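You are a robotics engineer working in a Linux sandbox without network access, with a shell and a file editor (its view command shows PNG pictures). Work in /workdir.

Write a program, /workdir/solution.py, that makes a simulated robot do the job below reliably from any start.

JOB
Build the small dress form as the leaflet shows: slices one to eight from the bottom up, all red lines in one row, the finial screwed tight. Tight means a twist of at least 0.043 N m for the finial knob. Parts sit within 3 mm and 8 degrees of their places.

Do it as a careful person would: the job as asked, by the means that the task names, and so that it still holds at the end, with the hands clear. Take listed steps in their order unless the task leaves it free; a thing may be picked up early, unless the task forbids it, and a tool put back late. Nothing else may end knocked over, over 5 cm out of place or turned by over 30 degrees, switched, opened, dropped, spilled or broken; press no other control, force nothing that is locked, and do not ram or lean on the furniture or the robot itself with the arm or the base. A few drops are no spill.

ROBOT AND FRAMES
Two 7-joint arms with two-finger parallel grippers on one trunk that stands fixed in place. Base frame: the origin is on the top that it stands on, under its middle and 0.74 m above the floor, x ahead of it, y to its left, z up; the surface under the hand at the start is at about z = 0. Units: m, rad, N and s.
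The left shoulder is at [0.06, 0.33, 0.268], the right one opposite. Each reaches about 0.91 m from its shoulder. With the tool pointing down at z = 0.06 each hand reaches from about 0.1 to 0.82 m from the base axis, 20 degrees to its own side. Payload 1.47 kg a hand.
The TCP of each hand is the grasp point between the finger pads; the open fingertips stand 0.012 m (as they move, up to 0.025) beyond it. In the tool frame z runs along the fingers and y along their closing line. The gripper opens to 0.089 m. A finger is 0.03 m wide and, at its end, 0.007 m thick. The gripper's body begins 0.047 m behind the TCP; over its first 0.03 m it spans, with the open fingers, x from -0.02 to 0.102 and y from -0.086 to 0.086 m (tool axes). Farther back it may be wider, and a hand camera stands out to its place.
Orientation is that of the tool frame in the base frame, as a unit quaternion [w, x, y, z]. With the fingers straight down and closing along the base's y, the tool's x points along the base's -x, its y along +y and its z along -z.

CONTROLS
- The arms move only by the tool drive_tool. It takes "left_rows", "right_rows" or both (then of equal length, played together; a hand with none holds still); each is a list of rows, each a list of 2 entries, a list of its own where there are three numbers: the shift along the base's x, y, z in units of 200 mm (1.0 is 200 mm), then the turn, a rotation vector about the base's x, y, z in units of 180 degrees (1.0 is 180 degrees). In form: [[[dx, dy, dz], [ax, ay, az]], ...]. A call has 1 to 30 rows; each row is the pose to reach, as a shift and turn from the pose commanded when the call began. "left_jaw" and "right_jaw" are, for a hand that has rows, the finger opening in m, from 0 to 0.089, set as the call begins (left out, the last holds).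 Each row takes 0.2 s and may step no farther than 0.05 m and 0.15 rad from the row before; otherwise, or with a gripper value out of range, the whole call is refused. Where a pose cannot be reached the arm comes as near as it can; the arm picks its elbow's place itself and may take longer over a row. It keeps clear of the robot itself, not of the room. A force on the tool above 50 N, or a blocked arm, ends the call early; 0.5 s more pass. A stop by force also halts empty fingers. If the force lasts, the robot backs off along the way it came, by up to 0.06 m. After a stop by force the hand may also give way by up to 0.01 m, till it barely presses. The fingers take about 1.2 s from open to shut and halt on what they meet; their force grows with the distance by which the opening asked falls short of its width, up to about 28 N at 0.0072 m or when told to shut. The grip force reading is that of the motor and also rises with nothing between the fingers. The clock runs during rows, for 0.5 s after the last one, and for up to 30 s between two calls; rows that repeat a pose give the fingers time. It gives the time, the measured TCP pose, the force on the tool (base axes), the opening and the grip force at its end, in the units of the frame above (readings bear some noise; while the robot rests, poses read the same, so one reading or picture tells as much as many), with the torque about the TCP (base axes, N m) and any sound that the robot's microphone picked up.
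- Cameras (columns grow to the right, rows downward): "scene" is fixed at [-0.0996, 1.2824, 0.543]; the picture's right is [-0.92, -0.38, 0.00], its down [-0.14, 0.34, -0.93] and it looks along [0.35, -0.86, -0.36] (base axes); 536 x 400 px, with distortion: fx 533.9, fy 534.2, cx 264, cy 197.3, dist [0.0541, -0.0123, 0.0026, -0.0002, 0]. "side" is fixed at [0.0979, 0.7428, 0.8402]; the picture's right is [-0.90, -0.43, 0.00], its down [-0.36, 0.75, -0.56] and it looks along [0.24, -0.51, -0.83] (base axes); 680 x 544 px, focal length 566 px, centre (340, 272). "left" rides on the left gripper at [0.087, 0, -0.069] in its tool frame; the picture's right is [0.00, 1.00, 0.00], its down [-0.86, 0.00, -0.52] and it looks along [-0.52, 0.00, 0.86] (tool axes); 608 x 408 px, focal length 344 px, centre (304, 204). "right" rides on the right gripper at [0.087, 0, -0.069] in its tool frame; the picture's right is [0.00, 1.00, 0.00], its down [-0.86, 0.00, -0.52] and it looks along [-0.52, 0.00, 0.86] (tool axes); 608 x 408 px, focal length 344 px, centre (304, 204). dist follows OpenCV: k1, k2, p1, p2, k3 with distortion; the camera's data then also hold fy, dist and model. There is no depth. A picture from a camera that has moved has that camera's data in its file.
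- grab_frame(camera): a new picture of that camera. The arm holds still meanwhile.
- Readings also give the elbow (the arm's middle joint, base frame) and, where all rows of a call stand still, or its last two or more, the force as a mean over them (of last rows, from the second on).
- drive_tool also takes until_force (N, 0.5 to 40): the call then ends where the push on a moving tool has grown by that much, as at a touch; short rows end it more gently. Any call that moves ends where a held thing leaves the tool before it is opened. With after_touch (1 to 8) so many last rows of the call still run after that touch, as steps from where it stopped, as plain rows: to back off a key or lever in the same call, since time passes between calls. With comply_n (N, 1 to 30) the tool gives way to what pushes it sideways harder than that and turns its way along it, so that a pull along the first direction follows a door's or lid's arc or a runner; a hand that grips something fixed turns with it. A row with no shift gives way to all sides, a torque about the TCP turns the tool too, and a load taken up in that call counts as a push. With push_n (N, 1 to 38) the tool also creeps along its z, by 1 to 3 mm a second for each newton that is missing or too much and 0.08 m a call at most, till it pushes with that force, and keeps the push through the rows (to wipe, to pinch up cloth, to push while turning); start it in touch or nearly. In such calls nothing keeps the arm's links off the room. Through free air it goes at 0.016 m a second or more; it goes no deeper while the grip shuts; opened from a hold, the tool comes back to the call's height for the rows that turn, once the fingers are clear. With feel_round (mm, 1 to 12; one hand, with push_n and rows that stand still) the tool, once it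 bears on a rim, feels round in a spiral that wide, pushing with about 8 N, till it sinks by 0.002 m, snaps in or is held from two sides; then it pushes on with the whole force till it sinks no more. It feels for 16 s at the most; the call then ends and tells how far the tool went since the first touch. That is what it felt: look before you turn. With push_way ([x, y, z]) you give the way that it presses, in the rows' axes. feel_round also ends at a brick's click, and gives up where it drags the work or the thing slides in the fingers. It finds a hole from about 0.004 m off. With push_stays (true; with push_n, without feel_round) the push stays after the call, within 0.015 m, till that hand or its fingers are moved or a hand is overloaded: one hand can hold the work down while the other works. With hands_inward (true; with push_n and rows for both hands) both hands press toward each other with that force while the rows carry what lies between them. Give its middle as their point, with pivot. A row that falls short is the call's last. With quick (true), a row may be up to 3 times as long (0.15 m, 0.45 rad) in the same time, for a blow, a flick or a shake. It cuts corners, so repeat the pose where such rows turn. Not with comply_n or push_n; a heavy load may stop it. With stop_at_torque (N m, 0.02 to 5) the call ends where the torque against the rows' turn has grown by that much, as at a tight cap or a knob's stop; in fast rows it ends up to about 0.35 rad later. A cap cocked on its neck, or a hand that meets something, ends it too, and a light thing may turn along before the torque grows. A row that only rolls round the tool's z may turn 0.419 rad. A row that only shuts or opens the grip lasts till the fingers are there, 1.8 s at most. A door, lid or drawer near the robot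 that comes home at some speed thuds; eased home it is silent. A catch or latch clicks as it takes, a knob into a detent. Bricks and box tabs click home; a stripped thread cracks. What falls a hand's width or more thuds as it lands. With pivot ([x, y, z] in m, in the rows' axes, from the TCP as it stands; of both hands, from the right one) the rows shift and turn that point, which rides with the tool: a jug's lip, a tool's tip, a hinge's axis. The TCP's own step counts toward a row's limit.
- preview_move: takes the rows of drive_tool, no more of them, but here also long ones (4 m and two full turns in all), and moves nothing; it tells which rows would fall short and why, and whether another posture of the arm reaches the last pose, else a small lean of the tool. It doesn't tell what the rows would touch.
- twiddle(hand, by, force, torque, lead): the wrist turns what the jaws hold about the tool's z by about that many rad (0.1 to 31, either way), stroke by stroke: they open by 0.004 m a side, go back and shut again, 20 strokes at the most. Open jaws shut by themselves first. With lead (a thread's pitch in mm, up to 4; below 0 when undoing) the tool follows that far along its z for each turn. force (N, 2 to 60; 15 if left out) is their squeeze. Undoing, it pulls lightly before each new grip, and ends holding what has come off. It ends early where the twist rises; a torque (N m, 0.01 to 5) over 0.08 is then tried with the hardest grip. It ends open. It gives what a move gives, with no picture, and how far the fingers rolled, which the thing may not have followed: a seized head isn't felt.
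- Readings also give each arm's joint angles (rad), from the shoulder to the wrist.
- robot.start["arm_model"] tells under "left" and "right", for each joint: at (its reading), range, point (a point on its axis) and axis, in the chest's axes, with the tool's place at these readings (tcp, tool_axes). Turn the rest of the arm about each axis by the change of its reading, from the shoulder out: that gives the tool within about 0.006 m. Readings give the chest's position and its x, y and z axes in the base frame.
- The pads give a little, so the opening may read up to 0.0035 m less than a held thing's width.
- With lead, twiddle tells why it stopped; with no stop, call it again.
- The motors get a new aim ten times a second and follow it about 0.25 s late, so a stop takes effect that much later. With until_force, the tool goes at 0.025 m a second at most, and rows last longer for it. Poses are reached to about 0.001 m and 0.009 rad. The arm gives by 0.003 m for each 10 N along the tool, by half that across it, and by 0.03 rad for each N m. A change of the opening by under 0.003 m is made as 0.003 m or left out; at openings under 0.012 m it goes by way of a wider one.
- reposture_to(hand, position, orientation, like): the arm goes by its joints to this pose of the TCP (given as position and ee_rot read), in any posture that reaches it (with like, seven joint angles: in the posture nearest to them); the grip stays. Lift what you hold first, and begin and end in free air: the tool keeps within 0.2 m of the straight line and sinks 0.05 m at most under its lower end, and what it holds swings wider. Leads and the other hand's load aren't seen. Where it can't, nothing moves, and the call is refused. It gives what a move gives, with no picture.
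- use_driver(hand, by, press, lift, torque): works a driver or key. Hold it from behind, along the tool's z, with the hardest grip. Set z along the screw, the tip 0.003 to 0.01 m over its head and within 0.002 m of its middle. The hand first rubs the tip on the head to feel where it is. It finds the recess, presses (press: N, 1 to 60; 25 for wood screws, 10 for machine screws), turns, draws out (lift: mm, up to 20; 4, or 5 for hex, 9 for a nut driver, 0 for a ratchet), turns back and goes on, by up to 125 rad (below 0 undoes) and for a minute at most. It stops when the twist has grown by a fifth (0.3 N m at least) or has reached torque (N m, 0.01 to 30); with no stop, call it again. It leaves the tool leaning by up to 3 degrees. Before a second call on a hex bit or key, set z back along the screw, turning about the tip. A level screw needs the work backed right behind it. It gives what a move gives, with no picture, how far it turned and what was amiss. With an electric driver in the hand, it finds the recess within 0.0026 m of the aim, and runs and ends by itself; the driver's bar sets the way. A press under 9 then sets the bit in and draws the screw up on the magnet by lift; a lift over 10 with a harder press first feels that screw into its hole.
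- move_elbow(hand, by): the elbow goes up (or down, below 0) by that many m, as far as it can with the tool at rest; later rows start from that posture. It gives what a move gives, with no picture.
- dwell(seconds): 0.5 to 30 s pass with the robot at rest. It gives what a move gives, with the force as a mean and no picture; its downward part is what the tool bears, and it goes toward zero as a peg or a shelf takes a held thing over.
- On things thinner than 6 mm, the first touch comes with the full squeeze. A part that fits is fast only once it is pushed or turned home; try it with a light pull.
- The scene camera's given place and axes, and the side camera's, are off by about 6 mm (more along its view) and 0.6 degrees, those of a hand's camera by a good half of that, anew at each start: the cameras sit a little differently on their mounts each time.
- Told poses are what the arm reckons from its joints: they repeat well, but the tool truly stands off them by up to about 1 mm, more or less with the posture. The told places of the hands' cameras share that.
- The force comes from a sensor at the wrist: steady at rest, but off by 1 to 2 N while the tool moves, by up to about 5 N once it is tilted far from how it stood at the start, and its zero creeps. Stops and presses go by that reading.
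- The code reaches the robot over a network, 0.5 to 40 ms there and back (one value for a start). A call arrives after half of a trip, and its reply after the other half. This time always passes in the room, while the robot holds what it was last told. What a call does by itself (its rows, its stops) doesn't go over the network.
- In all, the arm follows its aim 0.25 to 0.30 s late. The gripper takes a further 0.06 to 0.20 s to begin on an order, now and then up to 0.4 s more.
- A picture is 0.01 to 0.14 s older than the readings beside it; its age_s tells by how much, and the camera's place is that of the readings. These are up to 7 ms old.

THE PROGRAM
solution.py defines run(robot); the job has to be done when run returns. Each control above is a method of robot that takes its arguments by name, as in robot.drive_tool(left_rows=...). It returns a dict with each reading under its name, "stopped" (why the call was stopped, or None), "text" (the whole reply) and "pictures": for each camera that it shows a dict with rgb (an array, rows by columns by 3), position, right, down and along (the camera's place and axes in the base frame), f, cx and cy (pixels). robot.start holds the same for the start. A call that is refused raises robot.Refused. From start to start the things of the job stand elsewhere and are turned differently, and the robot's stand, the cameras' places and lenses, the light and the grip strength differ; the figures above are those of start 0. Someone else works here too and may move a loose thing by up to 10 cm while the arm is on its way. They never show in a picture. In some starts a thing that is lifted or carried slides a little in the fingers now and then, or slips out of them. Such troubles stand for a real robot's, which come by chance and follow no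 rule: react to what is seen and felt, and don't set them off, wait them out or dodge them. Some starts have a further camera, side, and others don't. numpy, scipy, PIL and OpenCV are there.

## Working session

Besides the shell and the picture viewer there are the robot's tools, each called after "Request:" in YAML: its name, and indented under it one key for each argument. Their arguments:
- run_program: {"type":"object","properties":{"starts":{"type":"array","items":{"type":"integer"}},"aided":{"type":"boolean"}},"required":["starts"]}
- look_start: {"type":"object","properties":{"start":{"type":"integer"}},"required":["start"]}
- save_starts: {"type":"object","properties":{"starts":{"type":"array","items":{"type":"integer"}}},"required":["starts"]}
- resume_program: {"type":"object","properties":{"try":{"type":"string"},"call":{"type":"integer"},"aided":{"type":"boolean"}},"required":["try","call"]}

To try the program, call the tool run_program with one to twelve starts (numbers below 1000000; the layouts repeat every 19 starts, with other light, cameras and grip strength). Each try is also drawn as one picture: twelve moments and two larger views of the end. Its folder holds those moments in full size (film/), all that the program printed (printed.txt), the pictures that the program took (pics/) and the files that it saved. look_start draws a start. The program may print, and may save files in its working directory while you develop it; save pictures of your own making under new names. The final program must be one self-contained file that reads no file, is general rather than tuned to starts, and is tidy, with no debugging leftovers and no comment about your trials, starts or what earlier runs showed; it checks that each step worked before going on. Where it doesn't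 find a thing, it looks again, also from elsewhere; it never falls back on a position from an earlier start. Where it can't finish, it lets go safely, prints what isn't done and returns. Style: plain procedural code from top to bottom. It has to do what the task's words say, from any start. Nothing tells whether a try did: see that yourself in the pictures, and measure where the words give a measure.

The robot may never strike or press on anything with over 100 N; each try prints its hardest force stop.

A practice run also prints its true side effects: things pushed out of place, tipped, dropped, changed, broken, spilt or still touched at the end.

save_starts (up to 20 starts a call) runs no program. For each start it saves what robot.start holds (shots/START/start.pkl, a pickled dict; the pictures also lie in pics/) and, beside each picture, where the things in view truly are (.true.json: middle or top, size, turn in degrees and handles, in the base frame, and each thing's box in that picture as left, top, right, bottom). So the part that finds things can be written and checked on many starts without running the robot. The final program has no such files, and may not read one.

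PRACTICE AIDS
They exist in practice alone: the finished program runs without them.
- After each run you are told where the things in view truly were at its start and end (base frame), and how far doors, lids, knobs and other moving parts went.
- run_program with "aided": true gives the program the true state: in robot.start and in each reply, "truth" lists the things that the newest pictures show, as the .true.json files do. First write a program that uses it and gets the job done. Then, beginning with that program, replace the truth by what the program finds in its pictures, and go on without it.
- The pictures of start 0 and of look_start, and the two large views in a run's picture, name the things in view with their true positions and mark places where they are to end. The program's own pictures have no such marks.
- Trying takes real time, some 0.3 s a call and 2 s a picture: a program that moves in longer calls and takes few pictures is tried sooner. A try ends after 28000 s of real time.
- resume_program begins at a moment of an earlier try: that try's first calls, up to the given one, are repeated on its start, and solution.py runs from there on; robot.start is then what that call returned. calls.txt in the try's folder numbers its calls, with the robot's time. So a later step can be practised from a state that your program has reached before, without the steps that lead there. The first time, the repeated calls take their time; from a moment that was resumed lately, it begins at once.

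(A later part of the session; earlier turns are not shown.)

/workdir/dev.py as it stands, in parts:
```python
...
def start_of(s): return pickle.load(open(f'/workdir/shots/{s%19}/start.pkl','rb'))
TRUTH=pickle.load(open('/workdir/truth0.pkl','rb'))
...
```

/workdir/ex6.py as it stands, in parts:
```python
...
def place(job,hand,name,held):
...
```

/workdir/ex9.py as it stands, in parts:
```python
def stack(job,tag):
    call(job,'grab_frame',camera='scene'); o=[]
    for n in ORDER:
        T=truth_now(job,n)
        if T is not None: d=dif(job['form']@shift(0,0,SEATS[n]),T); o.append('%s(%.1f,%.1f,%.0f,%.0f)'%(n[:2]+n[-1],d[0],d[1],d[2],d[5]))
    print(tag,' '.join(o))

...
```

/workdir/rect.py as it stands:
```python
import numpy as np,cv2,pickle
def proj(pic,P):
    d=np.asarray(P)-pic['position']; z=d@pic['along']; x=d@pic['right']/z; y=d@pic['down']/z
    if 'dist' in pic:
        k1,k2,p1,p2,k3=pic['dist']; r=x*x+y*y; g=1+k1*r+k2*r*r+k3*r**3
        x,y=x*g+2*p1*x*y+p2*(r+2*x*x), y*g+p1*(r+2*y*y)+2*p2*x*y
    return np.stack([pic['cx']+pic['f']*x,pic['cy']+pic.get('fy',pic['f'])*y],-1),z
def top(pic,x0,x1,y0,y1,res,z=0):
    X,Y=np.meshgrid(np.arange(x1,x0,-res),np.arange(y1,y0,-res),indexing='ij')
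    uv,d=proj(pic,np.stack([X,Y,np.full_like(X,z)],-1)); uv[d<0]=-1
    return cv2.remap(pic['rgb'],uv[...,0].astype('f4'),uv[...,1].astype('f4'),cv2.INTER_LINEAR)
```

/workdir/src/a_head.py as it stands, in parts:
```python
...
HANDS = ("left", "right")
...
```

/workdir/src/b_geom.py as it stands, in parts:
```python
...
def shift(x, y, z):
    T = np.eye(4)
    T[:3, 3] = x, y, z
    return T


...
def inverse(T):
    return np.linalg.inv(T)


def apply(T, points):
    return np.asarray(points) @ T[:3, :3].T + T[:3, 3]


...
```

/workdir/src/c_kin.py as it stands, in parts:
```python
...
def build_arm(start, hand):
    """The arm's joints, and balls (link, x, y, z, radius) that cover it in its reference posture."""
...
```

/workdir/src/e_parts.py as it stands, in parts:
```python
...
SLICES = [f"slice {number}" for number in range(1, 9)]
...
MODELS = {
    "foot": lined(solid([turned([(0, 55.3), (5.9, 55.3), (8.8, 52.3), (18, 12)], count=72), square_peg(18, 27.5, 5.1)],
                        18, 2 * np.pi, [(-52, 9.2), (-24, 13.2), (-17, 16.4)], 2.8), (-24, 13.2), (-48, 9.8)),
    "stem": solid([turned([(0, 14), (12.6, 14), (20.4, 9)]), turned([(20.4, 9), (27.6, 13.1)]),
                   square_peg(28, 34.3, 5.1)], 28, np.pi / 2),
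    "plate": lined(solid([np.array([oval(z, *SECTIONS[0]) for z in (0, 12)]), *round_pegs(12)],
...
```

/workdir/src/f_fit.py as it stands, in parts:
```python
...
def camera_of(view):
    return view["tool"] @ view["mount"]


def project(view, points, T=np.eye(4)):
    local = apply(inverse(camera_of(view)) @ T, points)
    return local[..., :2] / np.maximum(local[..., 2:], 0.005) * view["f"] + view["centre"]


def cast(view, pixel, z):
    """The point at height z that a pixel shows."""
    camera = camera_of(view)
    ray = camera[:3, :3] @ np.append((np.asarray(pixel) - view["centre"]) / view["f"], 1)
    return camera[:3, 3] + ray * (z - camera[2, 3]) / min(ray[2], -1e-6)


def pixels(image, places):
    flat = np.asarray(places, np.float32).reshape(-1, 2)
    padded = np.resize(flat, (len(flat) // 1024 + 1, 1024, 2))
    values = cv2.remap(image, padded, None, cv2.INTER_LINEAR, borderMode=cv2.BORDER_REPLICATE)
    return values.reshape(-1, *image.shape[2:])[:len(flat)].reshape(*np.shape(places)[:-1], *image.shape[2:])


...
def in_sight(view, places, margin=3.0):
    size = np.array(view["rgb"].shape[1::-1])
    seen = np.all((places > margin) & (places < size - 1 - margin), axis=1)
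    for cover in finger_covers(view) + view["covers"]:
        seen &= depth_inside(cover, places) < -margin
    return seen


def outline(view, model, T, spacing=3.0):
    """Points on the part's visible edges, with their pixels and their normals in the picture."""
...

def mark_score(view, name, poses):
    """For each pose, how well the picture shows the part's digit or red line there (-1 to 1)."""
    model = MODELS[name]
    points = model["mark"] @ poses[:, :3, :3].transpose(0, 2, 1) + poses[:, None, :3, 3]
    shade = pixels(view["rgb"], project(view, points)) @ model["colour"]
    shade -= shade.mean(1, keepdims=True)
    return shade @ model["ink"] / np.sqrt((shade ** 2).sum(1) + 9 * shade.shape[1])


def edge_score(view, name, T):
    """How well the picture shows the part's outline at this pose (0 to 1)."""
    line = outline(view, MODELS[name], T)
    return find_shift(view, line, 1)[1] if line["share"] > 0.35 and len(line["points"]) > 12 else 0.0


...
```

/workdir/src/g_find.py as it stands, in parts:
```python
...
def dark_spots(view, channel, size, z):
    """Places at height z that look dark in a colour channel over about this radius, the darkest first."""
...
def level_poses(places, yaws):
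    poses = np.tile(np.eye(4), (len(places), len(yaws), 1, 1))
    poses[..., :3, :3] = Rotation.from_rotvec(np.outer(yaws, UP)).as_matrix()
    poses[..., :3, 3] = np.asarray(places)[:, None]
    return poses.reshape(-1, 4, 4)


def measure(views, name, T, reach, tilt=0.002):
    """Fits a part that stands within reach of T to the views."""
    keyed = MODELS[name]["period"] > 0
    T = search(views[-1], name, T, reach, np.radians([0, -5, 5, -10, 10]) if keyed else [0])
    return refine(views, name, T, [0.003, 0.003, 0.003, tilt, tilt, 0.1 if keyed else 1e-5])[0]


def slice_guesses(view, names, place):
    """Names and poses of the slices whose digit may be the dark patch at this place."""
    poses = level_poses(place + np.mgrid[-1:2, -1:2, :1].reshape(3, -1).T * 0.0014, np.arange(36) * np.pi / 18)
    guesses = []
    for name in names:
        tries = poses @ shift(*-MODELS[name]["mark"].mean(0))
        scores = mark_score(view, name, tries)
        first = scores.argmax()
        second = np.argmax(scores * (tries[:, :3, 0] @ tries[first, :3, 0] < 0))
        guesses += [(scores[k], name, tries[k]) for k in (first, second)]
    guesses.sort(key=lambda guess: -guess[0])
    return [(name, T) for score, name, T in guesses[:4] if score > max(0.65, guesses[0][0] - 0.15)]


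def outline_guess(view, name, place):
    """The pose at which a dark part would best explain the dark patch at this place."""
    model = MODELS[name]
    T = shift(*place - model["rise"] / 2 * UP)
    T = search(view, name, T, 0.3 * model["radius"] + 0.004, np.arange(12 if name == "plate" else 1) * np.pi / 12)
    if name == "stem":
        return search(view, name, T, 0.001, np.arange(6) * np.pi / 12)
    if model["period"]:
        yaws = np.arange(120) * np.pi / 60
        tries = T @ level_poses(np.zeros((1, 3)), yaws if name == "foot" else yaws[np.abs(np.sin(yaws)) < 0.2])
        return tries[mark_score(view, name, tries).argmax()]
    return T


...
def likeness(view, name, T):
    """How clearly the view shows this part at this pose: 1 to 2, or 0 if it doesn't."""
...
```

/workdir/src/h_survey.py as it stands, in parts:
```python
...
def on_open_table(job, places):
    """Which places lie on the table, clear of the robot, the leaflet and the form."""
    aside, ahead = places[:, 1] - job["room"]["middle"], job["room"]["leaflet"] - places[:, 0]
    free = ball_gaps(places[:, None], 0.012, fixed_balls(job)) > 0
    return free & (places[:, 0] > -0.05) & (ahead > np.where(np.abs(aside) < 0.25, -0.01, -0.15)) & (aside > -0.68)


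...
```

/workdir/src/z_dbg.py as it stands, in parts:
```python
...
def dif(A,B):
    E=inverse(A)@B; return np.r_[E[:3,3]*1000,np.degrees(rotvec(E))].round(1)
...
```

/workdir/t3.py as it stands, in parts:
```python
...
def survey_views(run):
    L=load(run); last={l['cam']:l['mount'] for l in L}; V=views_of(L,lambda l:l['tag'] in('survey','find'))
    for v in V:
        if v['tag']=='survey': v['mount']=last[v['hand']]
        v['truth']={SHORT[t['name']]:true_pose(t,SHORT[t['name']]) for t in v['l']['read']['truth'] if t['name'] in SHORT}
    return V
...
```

```bash
cd /workdir && cat src/h_survey.py src/z_dbg.py ex10.py t6.py t3.py
```

```text
# ---------------------------------------------------------------- looking round

def fixed_balls(job):
    """What stands on the table and may hide a part: the arms' columns, the camera stand and the form."""
    columns = [arm["balls"][arm["link"] == 0] for arm in job["arm"].values()]
    return np.vstack([*columns, pedestal_balls()[:20], form_balls(job)])


def on_open_table(job, places):
    """Which places lie on the table, clear of the robot, the leaflet and the form."""
    aside, ahead = places[:, 1] - job["room"]["middle"], job["room"]["leaflet"] - places[:, 0]
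    free = ball_gaps(places[:, None], 0.012, fixed_balls(job)) > 0
    return free & (places[:, 0] > -0.05) & (ahead > np.where(np.abs(aside) < 0.25, -0.01, -0.15)) & (aside > -0.68)


def table_spots(job, x, y, reach_x, reach_y):
    """A grid of places round (x, y) at which a part might stand."""
    spots = np.mgrid[x - reach_x:x + reach_x:0.025, y - reach_y:y + reach_y:0.025, 0.02:0.021].reshape(3, -1).T
    return spots[on_open_table(job, spots)]


def spots_shown(job, hand, tool, spots, distance):
    """Which spots the hand's camera would show well from this pose."""
    view = {**job["lens"][hand], "tool": tool, "mount": job["mount"][hand], "jaw": jaw_of(job, hand), "covers": []}
    eye, balls = camera_of(view)[:3, 3], fixed_balls(job)
    rays = spots - eye
    length = np.linalg.norm(rays, axis=1)
    shown = in_sight(view, project(view, spots), 0.035 * view["f"] / distance)
    shown &= (length < 1.25 * distance) & (rays[:, 2] < -0.72 * length)
    along = np.clip(unit(rays) @ (balls[:, :3] - eye).T, 0, length[:, None] - 0.02)
    passing = np.sqrt(np.abs(((balls[:, :3] - eye) ** 2).sum(1) - along * (2 * unit(rays) @ (balls[:, :3] - eye).T - along)))
    return shown & np.all(passing > balls[:, 3] + 0.01, axis=1)


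def views_over(job, hand, spots, distance):
    """Moves the hand from one vantage to the next till its camera has shown the spots, and yields each view."""
    rng, tools = job["chance"], []
    for spot in spots[rng.integers(0, len(spots), 120)] if len(spots) else ():
        inward = job["arm"][hand]["point"][0] - spot
        tool = pointing_down(*spot, np.arctan2(inward[1], inward[0]) + rng.uniform(-1.9, 1.9), rng.uniform(-0.3, 0.3))
        camera = tool @ job["mount"][hand]
        tools.append(shift(*(spot - apply(camera, [0, -0.12 * distance, distance]))) @ tool)
    if not tools:
        return
    Q, gaps = postures(job, hand, np.array(tools)[:, None])
    tools, Q = np.array(tools)[gaps > 0.015], Q[gaps > 0.015]
    shown = np.array([spots_shown(job, hand, tool, spots, distance) for tool in tools]).reshape(len(tools), len(spots))
    while shown.sum(1).max(initial=0) > min(2, len(spots) // 4):
        best = np.argmax(shown.sum(1) / (4 + np.abs(Q - joints(job, hand)).max(1)))
        if travel(job, hand, tools[best], Q[best]):
            yield look(job, hand)
            shown[:, shown[best]] = False
        shown[best] = False

import pickle, time
LOG=[]
STD=('time','left_','right_','chest','left joints','right joints')
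LONG=dict(zip(ORDER,['dress form foot','turned stem','oval plate','thigh slice','hip slice','high hip slice','waist slice','midriff slice','bust slice','chest slice','shoulder slice','neck block','finial knob']))
np.set_printoptions(suppress=True,linewidth=200)
def call(job, control, **arguments):
    try:
        reply = getattr(job["robot"], control)(**arguments)
    except job["robot"].Refused as e:
        print('   ! refused',control,str(e)[:300]); raise
    job["now"].update(reply)
    job['n']=job.get('n',0)+1
    ex=[l for l in reply['text'].split('\n') if not l.startswith(STD) and l!='taken']
    if (ex or reply['stopped']) and not (control=='preview_move' and 'short' not in reply['text']): print('   !',job['n'],'t%.0f'%job['now']['time'],control,'|'.join(ex)[:360].replace('; the commanded pose now lies on the row\'s line, as far along as the tool got',''))
    if control=='grab_frame':
        c=arguments['camera']; p=reply['pictures'][c]
        if c in HANDS: job.setdefault('lag',[]).append(dif(tool_pose(job,c),told_camera(p)@inverse(job['told mount'][c])))
        LOG.append({'n':job['n'],'tag':job.get('tag',''),'cam':c,'pic':p,'mount':job['mount'].get(c),'told':job['told mount'].get(c),'read':{k:v for k,v in job['now'].items() if k not in('pictures','arm_model','text')}})
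    return reply
def status(job,h,tag=''):
    r=job['now']; T=tool_pose(job,h)
    print(tag,h,'#%d t%.1f'%(job.get('n',0),r['time']),(T[:3,3]*1000).round(1),'yaw %.1f'%np.degrees(yaw_of(T)),'F',r[h+'_wrist_force'],'M',r[h+'_moment'],'w',r[h+'_grip_width'],r[h+'_gripper_force'])
def savelog():
    for l in LOG:
        if not isinstance(l['pic']['rgb'],bytes): l['pic']={**l['pic'],'rgb':cv2.imencode('.png',l['pic']['rgb'])[1].tobytes()}
    pickle.dump(LOG,open('log.pkl','wb'))
def dif(A,B):
    E=inverse(A)@B; return np.r_[E[:3,3]*1000,np.degrees(rotvec(E))].round(1)
def true_pose(t,name):
    b=MODELS[name]['body']; return upright(t['centre'][0],t['centre'][1],t['foot_top_z'][0],np.radians(t['yaw']))@shift(0,-(b[:,1].max()+b[:,1].min())/2,0)
def truth_now(job,name):
    for t in job['now'].get('truth',[]):
        if t['name']==LONG[name]: return true_pose(t,name)
def note(*fits):
    LOG[-1].setdefault('fits',[]).extend(fits)
def aided_job(robot):
    T={t['name']:t for t in robot.start['truth']}; fc=T['dress form foot']['centre']
    job={'robot':robot,'arm':{h:build_arm(robot.start,h) for h in HANDS},'now':dict(robot.start),'form':true_pose(T['dress form foot'],'foot'),'top':'foot',
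         'parts':{n:true_pose(T[LONG[n]],n) for n in ORDER[1:] if LONG[n] in T},'trays':[upright(*t['centre'][:2],0,np.radians(t['yaw'])) for n,t in T.items() if 'tray' in n],
         'room':{'leaflet':T['dress form leaflet']['centre'][0]-0.105,'middle':fc[1]}}
    job['told mount']={h:inverse(tool_pose(job,h))@told_camera(robot.start['pictures'][h]) for h in HANDS}; job['mount']=dict(job['told mount'])
    return job

def calibrate(job, hand):
    x,y,_=job['form'][:3,3]
    strokes=[[pointing_down(x,y,0.01,yaw,lean)@shift(0,0,-d)] for yaw,lean,d in [(0.9,0,0.08),(1.7,0,0.2),(2.5,0,0.07),(np.pi,0.4,0.1),(-2.5,0,0.2),(-1.7,0,0.08),(-0.9,0,0.16),(0,0,0.1),(np.pi,0,0.12)]]
    Q,gaps=postures(job,hand,strokes,'table'); views=[]
    job['tag']='foot'
    for i in np.argsort(Q[:,6]*(1 if joints(job,hand)[6]<0 else -1)):
        if gaps[i]>0.012 and travel(job,hand,strokes[i][0],Q[i]): views.append(look(job,hand))
    T,M=refine(views,'foot',job['form'],[.01,.01,.0005,.002,.002,.1],(25,10,9,9,7,6,5,4,3,2,2),[.005]*3+[.01]*3)
    print('calib',hand,len(views),dif(job['form'],T),dif(job['mount'][hand],M))
    job['mount'][hand]=M; job['form']=upright(T[0,3],T[1,3],0,yaw_of(T))

def run(robot):
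    job=aided_job(robot); form,room=job['form'],job['room']
    job['lens']={h:make_view(robot.start['pictures'][h],None,None,0) for h in HANDS}; job['chance']=np.random.default_rng(0)
    job['form']=None; job['room']={'leaflet':0.42,'middle':0.15}
    try:
        for h in HANDS: set_jaw(job,h,0.02)
        print([park(job,h) for h in HANDS])
        job['tag']='find'
        print('find',len(list(views_over(job,'right',table_spots(job,0.3,0.06,0.12,0.2),0.38))))
        job['form']=form; job['room']={'leaflet':form[0,3]+0.125,'middle':form[1,3]}
        for h,side in (('right',-1),('left',1)):
            calibrate(job,h); job['room']=room
            job['tag']='survey'; t=time.process_time()
            spots=table_spots(job,0.26,form[1,3]+side*0.22,0.26,0.22)
            print(h,len(spots),len(list(views_over(job,h,spots,0.27))),'t',job['now']['time'],time.process_time()-t)
            park(job,h)
    finally: savelog()
from t3 import *
cv2.setNumThreads(1)
for run in sys.argv[1:]:
    s=int(run.split('start')[1]); S=start_of(s); V=survey_views(run); t0=time.time()
    TR={t['name']:t for t in TRUTH[s%19]} if isinstance(TRUTH[s%19],list) else TRUTH[s%19]
    truth={}
    for v in V: truth.update(v['truth'])
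    job={'arm':{h:build_arm(S,h) for h in HANDS},'form':None,'top':'foot','room':{'leaflet':0.5,'middle':0.15}}
    out=[]
    for v in V:
        if v['tag']=='find': out.append([(round(float(sc),2),tuple(dif(v['truth']['foot'],T)[[0,1,5]].round().astype(int).tolist())) for sc,n,T in recognise(v,['foot'],0,lambda p:on_open_table(job,p))])
    job['form']=truth['foot']; job['room']={'leaflet':TR['dress form leaflet']['centre'][0]-0.105,'middle':TR['dress form foot']['centre'][1]}
    sg=[x for v in V if v['tag']=='survey' for x in recognise(v,ORDER[1:],0.003,lambda p:on_open_table(job,p))]
    print(run,'%.1fs/view'%((time.time()-t0)/len(V)),out)
    line=[];bad=[]
    for n in ORDER[1:]:
        g=[];
        for sc,m,T in sg:
            if m!=n: continue
            d=dif(truth[n],T)
            if np.hypot(*d[:2])<(9 if s!=25 else 25) and (MODELS[n]['period']<2 or abs(d[5])<10): g.append(sc)
            else: bad.append('%s %.2f@%s'%(n,sc,[k for k,t in truth.items() if np.linalg.norm((t-T)[:2,3])<0.03] or T[:2,3].round(2)))
        line.append('%s:%d/%.2f'%(n[:2]+n[-1],len(g),max(g,default=0)))
    print('  ',' '.join(line)); print('   bad',len(bad),sorted(bad,key=lambda b:-float(b.split('@')[0][-4:]))[:5])
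from dev import *
np.set_printoptions(suppress=True,linewidth=170,precision=2)
def survey_views(run):
    L=load(run); last={l['cam']:l['mount'] for l in L}; V=views_of(L,lambda l:l['tag'] in('survey','find'))
    for v in V:
        if v['tag']=='survey': v['mount']=last[v['hand']]
        v['truth']={SHORT[t['name']]:true_pose(t,SHORT[t['name']]) for t in v['l']['read']['truth'] if t['name'] in SHORT}
    return V
def body_colour(v,name,T):
    b=MODELS[name]['body']; c=b.mean(0); p=project(v,c+0.6*(b-c),T); return np.median(pixels(v['rgb'],p),0)
if __name__=='__main__':
  for run in sys.argv[1:]:
    for v in survey_views(run):
        t0=time.time(); eye=camera_of(v)[:3,3]; out=[]
        for ch,size,names in ((0,0.005,None),(2,0.013,['stem','neck block','finial']),(2,0.03,['plate']),(2,0.05,['foot'])):
            n=0
            for px in dark_spots(v,ch,size):
                p=cast(v,px,0.021 if names is None else 0.012); r=p-eye
                if np.linalg.norm(r)>0.45 or r[2]>-0.6*np.linalg.norm(r): continue
                n+=1
                for name,T in slice_guesses(v,p) if names is None else [(m,outline_guess(v,m,p)) for m in names]:
                    if edge_score(v,name,search(v,name,T,0.004))<0.2: continue
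                    T=measure([v],name,T,0.004); e=edge_score(v,name,T); m=mark_score(v,name,T[None])[0] if 'mark' in MODELS[name] else 0
                    d=dif(v['truth'][name],T) if name in v['truth'] else np.full(6,99.); ok=np.hypot(*d[:2])<8 and (MODELS[name]['period']<2 or abs(d[5])<15)
                    if ok or e>0.3: out.append('%s%s e%.2f m%.2f %s'%('+' if ok else '   -',name,e,m,body_colour(v,name,T).round() if 'slice' not in name else ''))
        print(v['l']['n'],'%.1fs'%(time.time()-t0),'; '.join(out))
```

```bash
cd /workdir && cat ex6.py && cat ex9.py && cat dev.py && cat show.py && cat mos.py
```

```text
def calibrate(job, hand):
    x,y,_=job['form'][:3,3]
    strokes=[[pointing_down(x,y,0.01,yaw,lean)@shift(0,0,-d)] for yaw,lean,d in [(0.9,0,0.08),(1.7,0,0.2),(2.5,0,0.07),(np.pi,0.4,0.1),(-2.5,0,0.2),(-1.7,0,0.08),(-0.9,0,0.16),(0,0,0.1),(np.pi,0,0.12)]]
    Q,gaps=postures(job,hand,strokes,True); views=[]
    job['tag']='foot'
    for i in np.argsort(Q[:,6]*(1 if joints(job,hand)[6]<0 else -1)):
        if gaps[i]>0.012 and travel(job,hand,strokes[i][0],Q[i]): views.append(look(job,hand))
    T,M=refine(views,'foot',job['form'],[.01,.01,.0005,.002,.002,.1],(25,10,9,9,7,6,5,4,3,2,2),[.005]*3+[.01]*3)
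    print('calib',hand,len(views),dif(job['form'],T),dif(job['mount'][hand],M))
    job['mount'][hand]=M; job['form']=upright(T[0,3],T[1,3],0,yaw_of(T))

def span(name):
    if name=='slice 8': return 0.008,0
    if name in SLICES or name=='plate': return 0.0318,0
    return 2*MODELS[name]['radius'],0

def grip_on(name,yaw):
    w,c=span(name)
    if name=='slice 8': return pointing_down(0,0,0.019+fingertip(w),yaw)
    if name in SLICES or name=='plate': return pointing_down(-0.00065,0,MODELS[name]['rise']+0.001+fingertip(w),yaw+np.pi/2)
    return pointing_down(0,0,(0.005 if name=='finial' else 0.003)+fingertip(w),yaw)

def locate(views,name,T,reach):
    p=MODELS[name]['period']; v=views[-1]
    T=search(v,name,T,reach,np.radians([-16,-8,0,8,16]) if p else [0])
    T=search(v,name,T,0.003,np.radians([-6,-3,0,3,6]) if p else [0])
    return refine(views,name,T,[.003,.003,.003,.002,.002,.1 if p else 1e-5])[0]

def score(v,name,T):
    return 'edge %.2f mark %.2f'%(edge_score(v,name,T),mark_score(v,name,T[None])[0] if 'mark' in MODELS[name] else 0)

def seat(job,name): return job['form']@shift(0,0,SEATS[name])

def pick(job,name):
    T=job['parts'][name]; w,c=span(name); best=None
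    hand='left' if T[1,3]>job['form'][1,3] else 'right'
    park(job,other_hand(hand))
    yaws=[0,np.pi] if MODELS[name]['period']>2 else np.arange(12)*np.pi/6
    grips=[grip_on(name,y) for y in yaws]
    Q,g=postures(job,hand,[[T@G@shift(0,0,-d) for d in(0.06,0)] for G in grips],True)
    Q2,g2=postures(job,hand,[[seat(job,name)@G@shift(-x,0,-d) for x,d in((0.035,0.05),(0,0))] for G in grips],'form')
    merit=np.minimum(np.minimum(g,g2),0.02)-0.001*np.abs(Q2[:,6]); i=merit.argmax(); G=grips[i]
    print('==',name,hand,'gaps',g[i].round(3),g2[i].round(3))
    if merit[i]<-0.003: return None
    job['tag']=name
    set_jaw(job,hand,min(OPEN,w+0.016))
    if not travel(job,hand,T@G@shift(0,0,-0.06),Q[i]): print('no travel'); return None
    def moved():
        tr=truth_now(job,name)
        if tr is not None and np.linalg.norm((tr-T)[:3,3])<0.004: return False
        glide(job,hand,shift(0,0,0.15)@tool_pose(job,hand),0.04); look(job,hand); tr=truth_now(job,name)
        if tr is None: park(job,hand); call(job,'grab_frame',camera='scene'); tr=truth_now(job,name)
        print('MOVED',dif(T,tr)); job['parts'][name]=tr; return True
    v=look(job,hand); tr=truth_now(job,name)
    if moved(): return pick(job,name)
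    T=locate([v],name,T,0.01); note((name,T)); print(' look1',dif(tr,T),score(v,name,T))
    glide(job,hand,upright(*T[:3,3],yaw_of(T))@G@shift(0,0,-0.025),0.012)
    v2=look(job,hand); tr=truth_now(job,name)
    if moved(): return pick(job,name)
    T=locate([v,v2],name,T,0.003); note((name,T)); print(' look2',dif(tr,T),score(v2,name,T))
    T=upright(T[0,3],T[1,3],0.006*(T[2,3]>0.003),yaw_of(T))
    glide(job,hand,T@G,0.005,until_force=8); status(job,hand,' down'); print('   err',dif(T@G,tool_pose(job,hand)))
    set_jaw(job,hand,0); status(job,hand,' shut')
    held=inverse(tool_pose(job,hand))@T
    if jaw_of(job,hand)<w-0.004:
        set_jaw(job,hand,w+0.016); look(job,hand); moved(); return pick(job,name)
    glide(job,hand,shift(0,0,0.06)@tool_pose(job,hand),0.015)
    return hand,held

def lower(job,hand,goal,force=6,beyond=0.002,step=0.001):
    here=tool_pose(job,hand); move=(goal-here)[:3,3]; spin=rotvec(goal@inverse(here)); n=int(min(30,np.ceil((beyond-move[2])/step)))
    rows=[([*(move[:2]*min(1,k/3)),(move[2]-beyond)*k/n],spin*min(1,k/3)) for k in range(1,n+1)]
    drive(job,hand,rows,until_force=force)
    return (tool_pose(job,hand)-goal)[2,3]

def aim(job,hand,name,held):
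    v=look(job,hand); p=MODELS[name]['period']; T0=v['tool']@held
    T,_=refine([v],name,T0,[.004,.004,.002,.02,.02,.1 if p else 1e-5],(12,6,5,4,3,2,2)); tr=truth_now(job,name)
    print(' held',dif(T0,T),score(v,name,T),'truth',dif(tr,T) if tr is not None else None)
    pl=project(v,MODELS[name]['vertices'],T); v['covers']=[pl[hull_of(pl)]]
    top=job['top']; B=locate([v],top,seat(job,top),0.006); tr=truth_now(job,top)
    print(' top ',dif(seat(job,top),B),score(v,top,B),'truth',dif(tr,B) if tr is not None else None); note((name,T),(top,B))
    yaw=yaw_of(B) if MODELS[top]['period']>2 else yaw_of(job['form'])
    return inverse(v['tool'])@T,upright(B[0,3],B[1,3],SEATS[name],yaw)

def place(job,hand,name,held):
    S=seat(job,name)@inverse(held)
    if not travel(job,hand,shift(0,0,0.05)@S@shift(-0.035,0,0)): print('no travel to form'); status(job,hand); look(job,hand); print(truth_now(job,name)); return 'lost'
    if jaw_of(job,hand)<span(name)[0]-0.004: return 'lost'
    held,S=aim(job,hand,name,held)
    if not MODELS[name]['period']: S=upright(*S[:3,3],yaw_of(tool_pose(job,hand)@held))
    goal=S@inverse(held)
    glide(job,hand,shift(0,0,0.024)@goal,0.015); glide(job,hand,shift(0,0,0.013)@goal,0.006)
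    d=lower(job,hand,goal,7,0.003); status(job,hand,' lowered %.1f'%(d*1000)); print('   err',dif(goal,tool_pose(job,hand)))
    if d>0.0025 and MODELS[name]['period']:
        drive(job,hand,[(np.zeros(3),np.zeros(3))]*3,push_n=8,feel_round=3); d=(tool_pose(job,hand)-goal)[2,3]; status(job,hand,' felt %.1f'%(d*1000))
    if name=='neck block':
        sgn=-np.sign(joints(job,hand)[6])*-job['arm'][hand]['axis'][0,2]
        for k in range(1,10):
            if d<0.002: break
            glide(job,hand,shift(0,0,0.0105)@goal,0.006)
            goal=S@turn(0,0,sgn*k*np.radians(10))@inverse(held)
            glide(job,hand,shift(0,0,0.0105)@goal,0.006)
            d=lower(job,hand,goal,5); status(job,hand,' neck %d %.1f'%(k,d*1000))
    if name=='finial':
        look(job,hand); print(job['now']['truth'])
        for k in range(3):
            r=call(job,'twiddle',hand=hand,by=20,force=15,torque=0.06,lead=1.0); status(job,hand,' twiddle'); look(job,hand); print([ (t['name'],t['centre'],t['yaw']) for t in job['now']['truth'] if t['name'] in LONG.values()])
    call(job,'dwell',seconds=0.5); status(job,hand,' rest')
    set_jaw(job,hand,min(OPEN,span(name)[0]+0.014))
    glide(job,hand,shift(0,0,0.06)@tool_pose(job,hand),0.015)
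    v=look(job,hand); B=locate([v],name,seat(job,name),0.005); tr=truth_now(job,name); note((name,B))
    print(' placed',dif(seat(job,name),B),score(v,name,B),'truth',dif(seat(job,name),tr))
    job['top']=name
    return d<0.003

def run(robot):
    job=aided_job(robot)
    try:
        park(job,'left'); park(job,'right')
        for h in HANDS: calibrate(job,h); park(job,h)
        for name in ORDER[1:]:
            for k in range(3):
                r=pick(job,name); ok=r and place(job,r[0],name,r[1])
                if ok!='lost': break
                set_jaw(job,r[0],0.05); park(job,r[0]); call(job,'grab_frame',camera='scene'); print('LOST',[t for t in job['now']['truth'] if t['name']==LONG[name]]); job['parts'][name]=truth_now(job,name)
            if not ok: break
        park(job,'left'); park(job,'right')
    finally: savelog()

def stack(job,tag):
    call(job,'grab_frame',camera='scene'); o=[]
    for n in ORDER:
        T=truth_now(job,n)
        if T is not None: d=dif(job['form']@shift(0,0,SEATS[n]),T); o.append('%s(%.1f,%.1f,%.0f,%.0f)'%(n[:2]+n[-1],d[0],d[1],d[2],d[5]))
    print(tag,' '.join(o))

def side_grip(job,h):
    rng=np.random.default_rng(0); G=[];K=[]
    for quarter in range(4):
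        for rise in (0,0.2) if quarter%2 else (0,):
            G.append(job['form']@pointing_down(0,0,0.150 if quarter%2 else 0.166,quarter*np.pi/2,rise-np.pi/2)@shift(0,0,-0.006)); K.append((quarter,rise))
    n=30; st=np.repeat(np.array([[g@shift(0,0,-0.08),g] for g in G]),n,0)
    Q0=elbow_up(job['arm'][h],st[:,0],rng.uniform(-1.5,1.5,len(st)))+rng.normal(size=(len(st),7))*[0,0.3,0,0.3,1.5,0.6,2]
    Q,g=stroke_postures(job,h,st,Q0,'form'); print([(K[k],int(1000*x)) for k,x in enumerate(g.reshape(-1,n).max(1))])
    i=(np.minimum(g,0.03)-0.003*np.abs(Q-joints(job,h)).sum(1)).argmax(); print(K[i//n],g[i],Q[i].round(2))
    return st[i],Q[i],K[i//n]

def run(robot):
    job={**STATE,'robot':robot,'now':dict(robot.start)}
    try:
        stack(job,'before'); status(job,'right'); status(job,'left')
        set_jaw(job,'right',0.034); set_jaw(job,'left',OPEN)
        st,Q,K=side_grip(job,'left')
        print('travel',travel(job,'left',st[0],Q)); status(job,'left'); print(joints(job,'left'))
        v=look(job,'left'); 
        for n in SLICES[3:]:
            T0=job['form']@shift(0,0,SEATS[n]); T,_=refine([v],n,T0,[.003,.003,.002,.002,.002,.02],(8,6,5,4,3,2,2)); note((n,T)); print(n,dif(T0,T),edge_score(v,n,T))
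        print('glide',glide(job,'left',st[1],0.008,until_force=6)); status(job,'left'); look(job,'left'); stack(job,'round')
        w=0.073 if K[0]%2 else 0.054
        set_jaw(job,'left',w-0.004); status(job,'left'); call(job,'dwell',seconds=0.5); status(job,'left'); look(job,'left'); stack(job,'gripped')
        for k in range(4):
            r=call(job,'twiddle',hand='right',by=25,force=15,torque=0.06,lead=1.0); status(job,'right',' twiddle'); status(job,'left'); stack(job,'tw')
            if 'twist' in r['text']: break
        glide(job,'right',shift(0,0,0.06)@tool_pose(job,'right'),0.015)
        set_jaw(job,'left',OPEN); glide(job,'left',st[0],0.015); stack(job,'end'); look(job,'left'); look(job,'right')
        park(job,'left')
    finally: savelog()
import pickle,glob,os,sys,time,json
from mos import mos
from rect import proj
for _f in sorted(glob.glob('/workdir/src/[a-y]_*.py')): exec(compile(open(_f).read(),_f,'exec'))
def load(run):
    L=pickle.load(open(glob.glob(f'/workdir/runs/{run}*/log.pkl')[0],'rb'))
    for l in L:
        if isinstance(l['pic']['rgb'],bytes): l['pic']['rgb']=cv2.imdecode(np.frombuffer(l['pic']['rgb'],np.uint8),1)
    return L
def start_of(s): return pickle.load(open(f'/workdir/shots/{s%19}/start.pkl','rb'))
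TRUTH=pickle.load(open('/workdir/truth0.pkl','rb'))
def crop(l,c,half,size=300):
    uv,z=proj(l['pic'],np.array(c,float)); r=half*l['pic']['f']/z
    M=np.array([[2*r/size,0,uv[0]-r],[0,2*r/size,uv[1]-r]])
    return cv2.warpAffine(l['pic']['rgb'],M,(size,size),flags=cv2.INTER_CUBIC|cv2.WARP_INVERSE_MAP)[::-1,::-1]

MOUNT = shift(0.0868, 0, -0.0694) @ turn(0, -0.5425, 0) @ turn(0, 0, np.pi / 2)
NAME=dict(zip(ORDER,['dress form foot','turned stem','oval plate','thigh slice','hip slice','high hip slice','waist slice','midriff slice','bust slice','chest slice','shoulder slice','neck block','finial knob']))
SHORT={v:k for k,v in NAME.items()}
def true_pose(t,name):
    b=MODELS[name]['body']; return upright(t['centre'][0],t['centre'][1],t['foot_top_z'][0],np.radians(t['yaw']))@shift(0,-(b[:,1].max()+b[:,1].min())/2,0)
def views_of(L,pred=lambda l:True):
    out=[]
    for l in L:
        if l['cam'] in HANDS and pred(l):
            v=make_view(l['pic'],told_camera(l['pic'])@inverse(l.get('told',MOUNT)),l.get('mount',MOUNT),l['read'][l['cam']+'_grip_width']); v['tag']=l['tag']; v['l']=l; v['hand']=l['cam']; out.append(v)
    return out
def draw(v,lines,size=400,half=None):
    if isinstance(lines,dict): lines=[lines]
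    pl=np.vstack([l['places'] for l in lines])
    if len(pl)==0: return cv2.resize(v['rgb'].astype(np.uint8),(size,size))[::-1,::-1]
    c=(pl.min(0)+pl.max(0))/2; r=half or (np.ptp(pl,axis=0).max()*0.6+4); k=size/(2*r)
    im=cv2.warpAffine(v['rgb'],np.array([[1/k,0,c[0]-r],[0,1/k,c[1]-r]]),(size,size),flags=cv2.INTER_CUBIC|cv2.WARP_INVERSE_MAP).clip(0,255).astype(np.uint8)
    for j,line in enumerate(lines):
      for i,p in enumerate(line['places']):
        q=((p-c+r)*k*16).astype(int); cv2.circle(im,tuple(q),16,(0,255,255) if line['red'][i] else [(0,255,0),(255,0,255),(0,0,255)][j%3],-1,cv2.LINE_AA,4)
    return im[::-1,::-1]
def dif(A,B):
    E=inverse(A)@B; return np.r_[E[:3,3]*1000,np.degrees(rotvec(E))].round(1)
from dev import *
run=sys.argv[1]; L=load(run); V=views_of(L)
sel=[int(a) for a in sys.argv[2:]]
if len(sel)==2 and sel[0]<sel[1]: V=[v for v in V if sel[0]<=v['l']['n']<=sel[1]]
elif sel: V=[v for v in V if v['l']['n'] in sel]
ims=[]
for v in V:
    im=cv2.resize(v['rgb'].astype(np.uint8),None,fx=1,fy=1)
    for j,(n,T) in enumerate(v['l'].get('fits',[])):
        line=outline(v,MODELS[n],T,5)
        for p in line['places']: cv2.circle(im,tuple((p*16).astype(int)),12,[(0,255,0),(255,0,255),(0,0,255)][j%3],-1,cv2.LINE_AA,4)
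    im=im[::-1,::-1].copy(); cv2.putText(im,f"{v['l']['n']} {v['hand']} {v['tag']}",(5,18),0,0.6,(0,0,255),2); ims.append(im)
mos(ims,3,'v/a.png')
import sys,numpy as np
from PIL import Image
def mos(files,cols,out,scale=1,rot=False):
    ims=[Image.open(f).convert('RGB') if isinstance(f,str) else Image.fromarray(f) for f in files]
    if rot: ims=[i.rotate(180) for i in ims]
    ims=[i.resize((int(i.width*scale),int(i.height*scale)),Image.LANCZOS) for i in ims]
    w=max(i.width for i in ims);h=max(i.height for i in ims)
    M=Image.new('RGB',(w*cols,h*((len(ims)+cols-1)//cols)))
    for k,i in enumerate(ims): M.paste(i,((k%cols)*w,(k//cols)*h))
    M.save(out)
```

View /workdir/start0/pics/000_side.png

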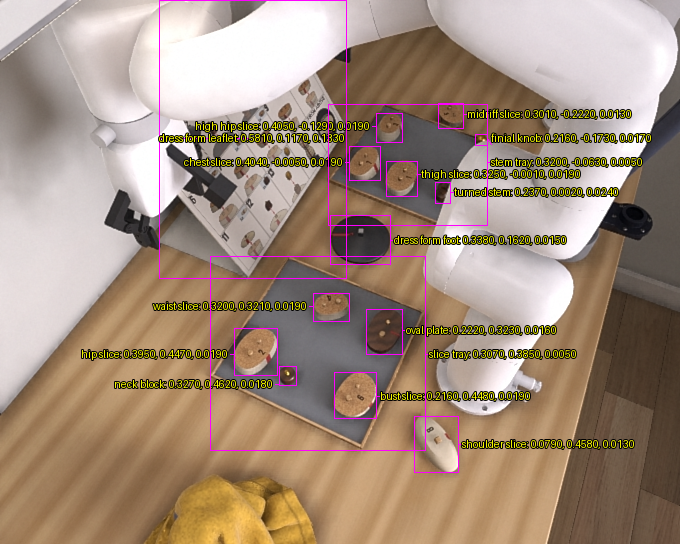

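```bash
cd /workdir && cat > t7.py <<'EOF'
from t3 import *
cv2.setNumThreads(1)
for run in sys.argv[1:]:
    s=int(run.split('start')[1]); S=start_of(s); V=survey_views(run)
    TR={t['name']:t for t in TRUTH[s%19]} if isinstance(TRUTH[s%19],list) else TRUTH[s%19]
    truth={}
    for v in V: truth.update(v['truth'])
    job={'arm':{h:build_arm(S,h) for h in HANDS},'form':truth['foot'],'top':'foot','room':{'leaflet':TR['dress form leaflet']['centre'][0]-0.105,'middle':TR['dress form foot']['centre'][1]}}
    print(run)
    rows={n:[] for n in SLICES}
    for v in V:
        if v['tag']!='survey': continue
        P=dark_spots(v,0,0.005,0.021); P=P[on_open_table(job,P)]
        eye=camera_of(v)[:3,3]
        for n in SLICES:
            T=truth[n]; c=apply(T,MODELS[n]['mark'].mean(0)); px=project(v,c[None])
            L=np.linalg.norm(c-eye)
            if not in_sight(v,px,20)[0] or L>0.36 or outline(v,MODELS[n],T)['share']<0.8: continue
            Tm=measure([v],n,T,0.006); lk=likeness(v,n,Tm); c=apply(Tm,MODELS[n]['mark'].mean(0)); c=cast(v,project(v,c),0.021)
            d=np.linalg.norm((P-c)[:,:2],axis=1); k=d.argmin()
            g=slice_guesses(v,SLICES,P[k]); ok=[m==n and abs(dif(Tm,G)[5])<20 for m,G in g]
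            rows[n].append('[L%.2f lk%.2f r%d d%.1f %s]'%(L,lk,k,d[k]*1000,ok.index(True) if any(ok) else 'X'))
    for n in SLICES: print('  ',n[-1],' '.join(rows[n]))
EOF
python3 t7.py 013_start26 013_start28 014_start24
```

```text
013_start26
   1 [L0.29 lk1.60 r11 d2.7 0] [L0.29 lk1.61 r19 d2.2 1] [L0.27 lk1.62 r5 d3.1 0] [L0.32 lk1.61 r20 d2.2 0] [L0.30 lk1.60 r20 d3.3 1] [L0.35 lk1.51 r29 d1.9 0]
   2 [L0.29 lk1.57 r15 d3.1 X] [L0.30 lk1.51 r9 d1.9 0] [L0.36 lk1.52 r21 d1.2 0] [L0.30 lk1.54 r11 d3.0 0]
   3 [L0.31 lk1.54 r13 d3.7 X] [L0.27 lk1.61 r12 d4.3 X] [L0.36 lk1.61 r14 d3.5 X] [L0.28 lk1.52 r19 d3.0 3]
   4 [L0.26 lk1.59 r8 d4.0 X] [L0.34 lk1.50 r5 d1.6 0] [L0.33 lk1.54 r5 d2.6 1]
   5 [L0.27 lk1.45 r11 d0.3 0] [L0.29 lk1.50 r2 d1.2 0]
   6 [L0.35 lk1.45 r7 d1.7 0] [L0.28 lk1.51 r6 d1.7 2] [L0.30 lk1.43 r12 d1.6 0]
   7 [L0.31 lk1.63 r6 d3.2 X] [L0.26 lk1.54 r27 d2.4 0] [L0.32 lk1.60 r4 d4.2 X]
   8 [L0.31 lk1.64 r7 d1.1 1] [L0.36 lk1.54 r3 d0.5 1] [L0.26 lk1.64 r14 d3.2 X]
013_start28
   1 [L0.27 lk1.64 r2 d3.0 0] [L0.33 lk1.63 r12 d0.6 0]
   2 [L0.28 lk1.68 r2 d3.2 X] [L0.34 lk1.60 r8 d3.3 X] [L0.29 lk1.58 r5 d3.2 X]
   3 [L0.26 lk1.62 r2 d2.4 0] [L0.35 lk1.57 r11 d3.6 X] [L0.28 lk1.54 r8 d3.9 X] [L0.28 lk1.57 r9 d3.8 X]
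   4 [L0.32 lk1.59 r3 d0.2 0] [L0.28 lk1.62 r4 d0.7 0] [L0.28 lk1.57 r4 d1.1 1]
   5 [L0.31 lk1.60 r3 d2.2 0] [L0.32 lk1.58 r0 d2.2 0] [L0.32 lk1.58 r13 d2.3 0]
   6 [L0.27 lk1.57 r3 d2.5 X] [L0.27 lk1.52 r2 d2.8 X]
   7 [L0.28 lk1.64 r3 d4.1 X] [L0.29 lk1.64 r7 d4.2 X] [L0.30 lk1.69 r6 d4.0 X]
   8 [L0.27 lk1.64 r2 d1.7 0] [L0.29 lk1.69 r1 d1.4 0]
014_start24
   1 [L0.27 lk1.62 r8 d3.3 0] [L0.30 lk1.64 r7 d2.0 0] [L0.27 lk1.59 r4 d2.5 0]
   2 [L0.35 lk1.64 r13 d3.6 X] [L0.26 lk1.69 r11 d3.9 X] [L0.31 lk1.51 r23 d3.4 X]
   3 [L0.33 lk1.63 r10 d4.2 X] [L0.26 lk1.65 r8 d2.7 X]
   4 [L0.28 lk1.61 r15 d2.3 1] [L0.34 lk1.51 r13 d2.2 0] [L0.27 lk1.65 r15 d3.0 X]
   5 [L0.25 lk1.67 r4 d2.9 X] [L0.30 lk1.67 r3 d2.3 0]
   6 [L0.27 lk1.69 r5 d2.1 2] [L0.35 lk1.62 r17 d2.6 2] [L0.34 lk1.54 r7 d2.0 0]
   7 [L0.29 lk1.66 r11 d2.6 0] [L0.30 lk1.65 r5 d4.6 X] [L0.29 lk1.63 r2 d3.9 X]
   8 [L0.32 lk1.67 r4 d1.1 3] [L0.30 lk1.63 r9 d0.8 3] [L0.33 lk0.00 r3 d4.0 2]
```

```bash
cd /workdir && python3 - <<'EOF'
import re
p='src/f_fit.py'; s=open(p).read()
old=s[s.index('def mark_score'):s.index('def edge_score')]
new='''def mark_shades(view, name, poses):
    """For each pose, the picture's pattern at the place of the part's mark, without its level and contrast."""
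    model = MODELS[name]
    local = (inverse(camera_of(view)) @ poses).astype(np.float32)
    x, y, z = (local[:, :3, :3] @ model["mark"].T.astype(np.float32) + local[:, :3, 3:]).swapaxes(0, 1)
    scale = view["f"] / np.maximum(z, 0.005)
    places = np.stack([x * scale + view["centre"][0], y * scale + view["centre"][1]], 2)
    shade = pixels(cv2.transform(view["rgb"], model["colour"][None]), places)
    shade -= shade.mean(1, keepdims=True)
    return shade / np.sqrt((shade ** 2).sum(1, keepdims=True) + 9 * shade.shape[1])


def mark_score(view, name, poses):
    """For each pose, how well the picture shows the part's digit or red line there (-1 to 1)."""
    return mark_shades(view, name, poses) @ MODELS[name]["ink"]


'''
open(p,'w').write(s.replace(old,new))
p='src/g_find.py'; s=open(p).read()
old=s[s.index('def slice_guesses'):s.index('def outline_guess')]
new='''def slice_guesses(view, names, place):
    """Names and poses of the slices whose digit may be the dark patch at this place."""
    poses = level_poses(place + np.mgrid[-3:4, -3:4, :1].reshape(3, -1).T * 0.0013, np.arange(36) * np.pi / 18)
    shades = mark_shades(view, SLICES[0], poses @ shift(*-MODELS[SLICES[0]]["mark"].mean(0)))
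    guesses = []
    for name in names:
        scores = shades @ MODELS[name]["ink"]
        first = scores.argmax()
        second = np.argmax(scores * (poses[:, :3, 0] @ poses[first, :3, 0] < 0))
        guesses += [(scores[k], name, poses[k] @ shift(*-MODELS[name]["mark"].mean(0))) for k in (first, second)]
    guesses.sort(key=lambda guess: -guess[0])
    return [(name, T) for score, name, T in guesses[:4] if score > max(0.7, guesses[0][0] - 0.15)]


'''
open(p,'w').write(s.replace(old,new))
EOF
python3 t6.py 013_start26 013_start28 014_start24 014_start19 & python3 t6.py 014_start20 014_start21 014_start22 014_start25 > /tmp/b.txt; wait; cat /tmp/b.txt
```

```text
013_start26 0.4s/view [[(1.55, (-1, -4, 1))], []]
   stm:6/1.26 ple:4/1.67 sl1:7/1.63 sl2:4/1.57 sl3:5/1.63 sl4:3/1.59 sl5:4/1.57 sl6:2/1.46 sl7:4/1.64 sl8:5/1.65 nek:5/1.59 fil:7/1.60
   bad 5 ["slice 1 1.26@['slice 7']", "slice 3 1.25@['slice 5']", "slice 7 1.23@['slice 2']", "stem 1.21@['neck block']", "slice 7 1.12@['slice 1']"]
013_start28 0.4s/view [[], [(1.47, (1, 0, 1))]]
   stm:2/1.27 ple:4/1.68 sl1:6/1.66 sl2:4/1.69 sl3:6/1.63 sl4:6/1.61 sl5:5/1.60 sl6:3/1.54 sl7:4/1.69 sl8:3/1.68 nek:5/1.65 fil:6/1.60
   bad 7 ["stem 1.21@['neck block']", "slice 1 1.20@['slice 7']", "slice 7 1.19@['slice 1']", "stem 1.16@['neck block']", "stem 1.10@['neck block']"]
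014_start24 0.4s/view [[(1.76, (0, 0, 0))], [(1.7, (1, 0, 0))]]
   stm:6/1.37 ple:3/1.65 sl1:5/1.63 sl2:5/1.70 sl3:5/1.65 sl4:3/1.65 sl5:4/1.68 sl6:4/1.69 sl7:4/1.67 sl8:3/1.66 nek:5/1.67 fil:5/1.59
   bad 11 ["slice 7 1.26@['slice 2']", "slice 7 1.25@['slice 1']", "stem 1.23@['neck block']", "stem 1.23@['neck block']", "slice 1 1.22@['slice 7']"]
014_start19 0.4s/view [[], [(1.66, (3, -1, 0))]]
   stm:9/1.51 ple:2/1.62 sl1:6/1.63 sl2:4/1.68 sl3:6/1.63 sl4:5/1.66 sl5:4/1.62 sl6:6/1.68 sl7:8/1.66 sl8:3/1.56 nek:6/1.65 fil:7/1.56
   bad 8 ["stem 1.24@['neck block']", "stem 1.21@['neck block']", "slice 7 1.21@['slice 2']", "slice 7 1.19@['slice 2']", "slice 7 1.18@['slice 1']"]
014_start20 0.5s/view [[(1.71, (0, 4, -2))], [(1.77, (6, 3, -1))]]
   stm:7/1.47 ple:7/1.68 sl1:8/1.67 sl2:9/1.64 sl3:5/1.69 sl4:6/1.66 sl5:7/1.68 sl6:4/1.56 sl7:7/1.69 sl8:7/1.69 nek:5/1.69 fil:6/1.66
   bad 11 ["stem 1.28@['neck block']", "slice 7 1.22@['slice 1']", "slice 1 1.21@['slice 7']", "neck block 1.21@['finial']", "slice 1 1.19@['slice 7']"]
014_start21 0.4s/view [[], [(1.7, (-2, 0, 2))]]
   stm:7/1.53 ple:5/1.70 sl1:8/1.71 sl2:6/1.65 sl3:9/1.66 sl4:6/1.65 sl5:7/1.66 sl6:5/1.59 sl7:6/1.68 sl8:6/1.68 nek:6/1.67 fil:8/1.57
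   bad 14 ["slice 6 1.31@['slice 5']", "slice 5 1.30@['slice 3']", "slice 1 1.29@['slice 7']", "slice 1 1.29@['slice 7']", "slice 2 1.27@['slice 7']"]
014_start22 0.4s/view [[(1.57, (8, 1, -5))], [(1.46, (6, -9, -2))]]
   stm:6/1.41 ple:5/1.69 sl1:3/1.62 sl2:7/1.66 sl3:3/1.62 sl4:4/1.66 sl5:6/1.70 sl6:3/1.52 sl7:9/1.69 sl8:5/1.67 nek:2/1.58 fil:6/1.64
   bad 2 ["slice 2 1.19@['slice 7']", "slice 1 1.16@['slice 7']"]
014_start25 0.4s/view [[(1.68, (3, 4, 0))], [(1.64, (4, 0, 0))]]
   stm:4/1.50 ple:5/1.64 sl1:6/1.71 sl2:5/1.64 sl3:2/1.61 sl4:8/1.63 sl5:6/1.68 sl6:2/1.52 sl7:6/1.69 sl8:2/1.63 nek:4/1.57 fil:3/1.54
   bad 11 ["stem 1.26@['stem']", "slice 1 1.25@['slice 2']", "slice 1 1.24@['slice 7']", "slice 5 1.22@['slice 3']", "slice 7 1.22@['slice 1']"]
```

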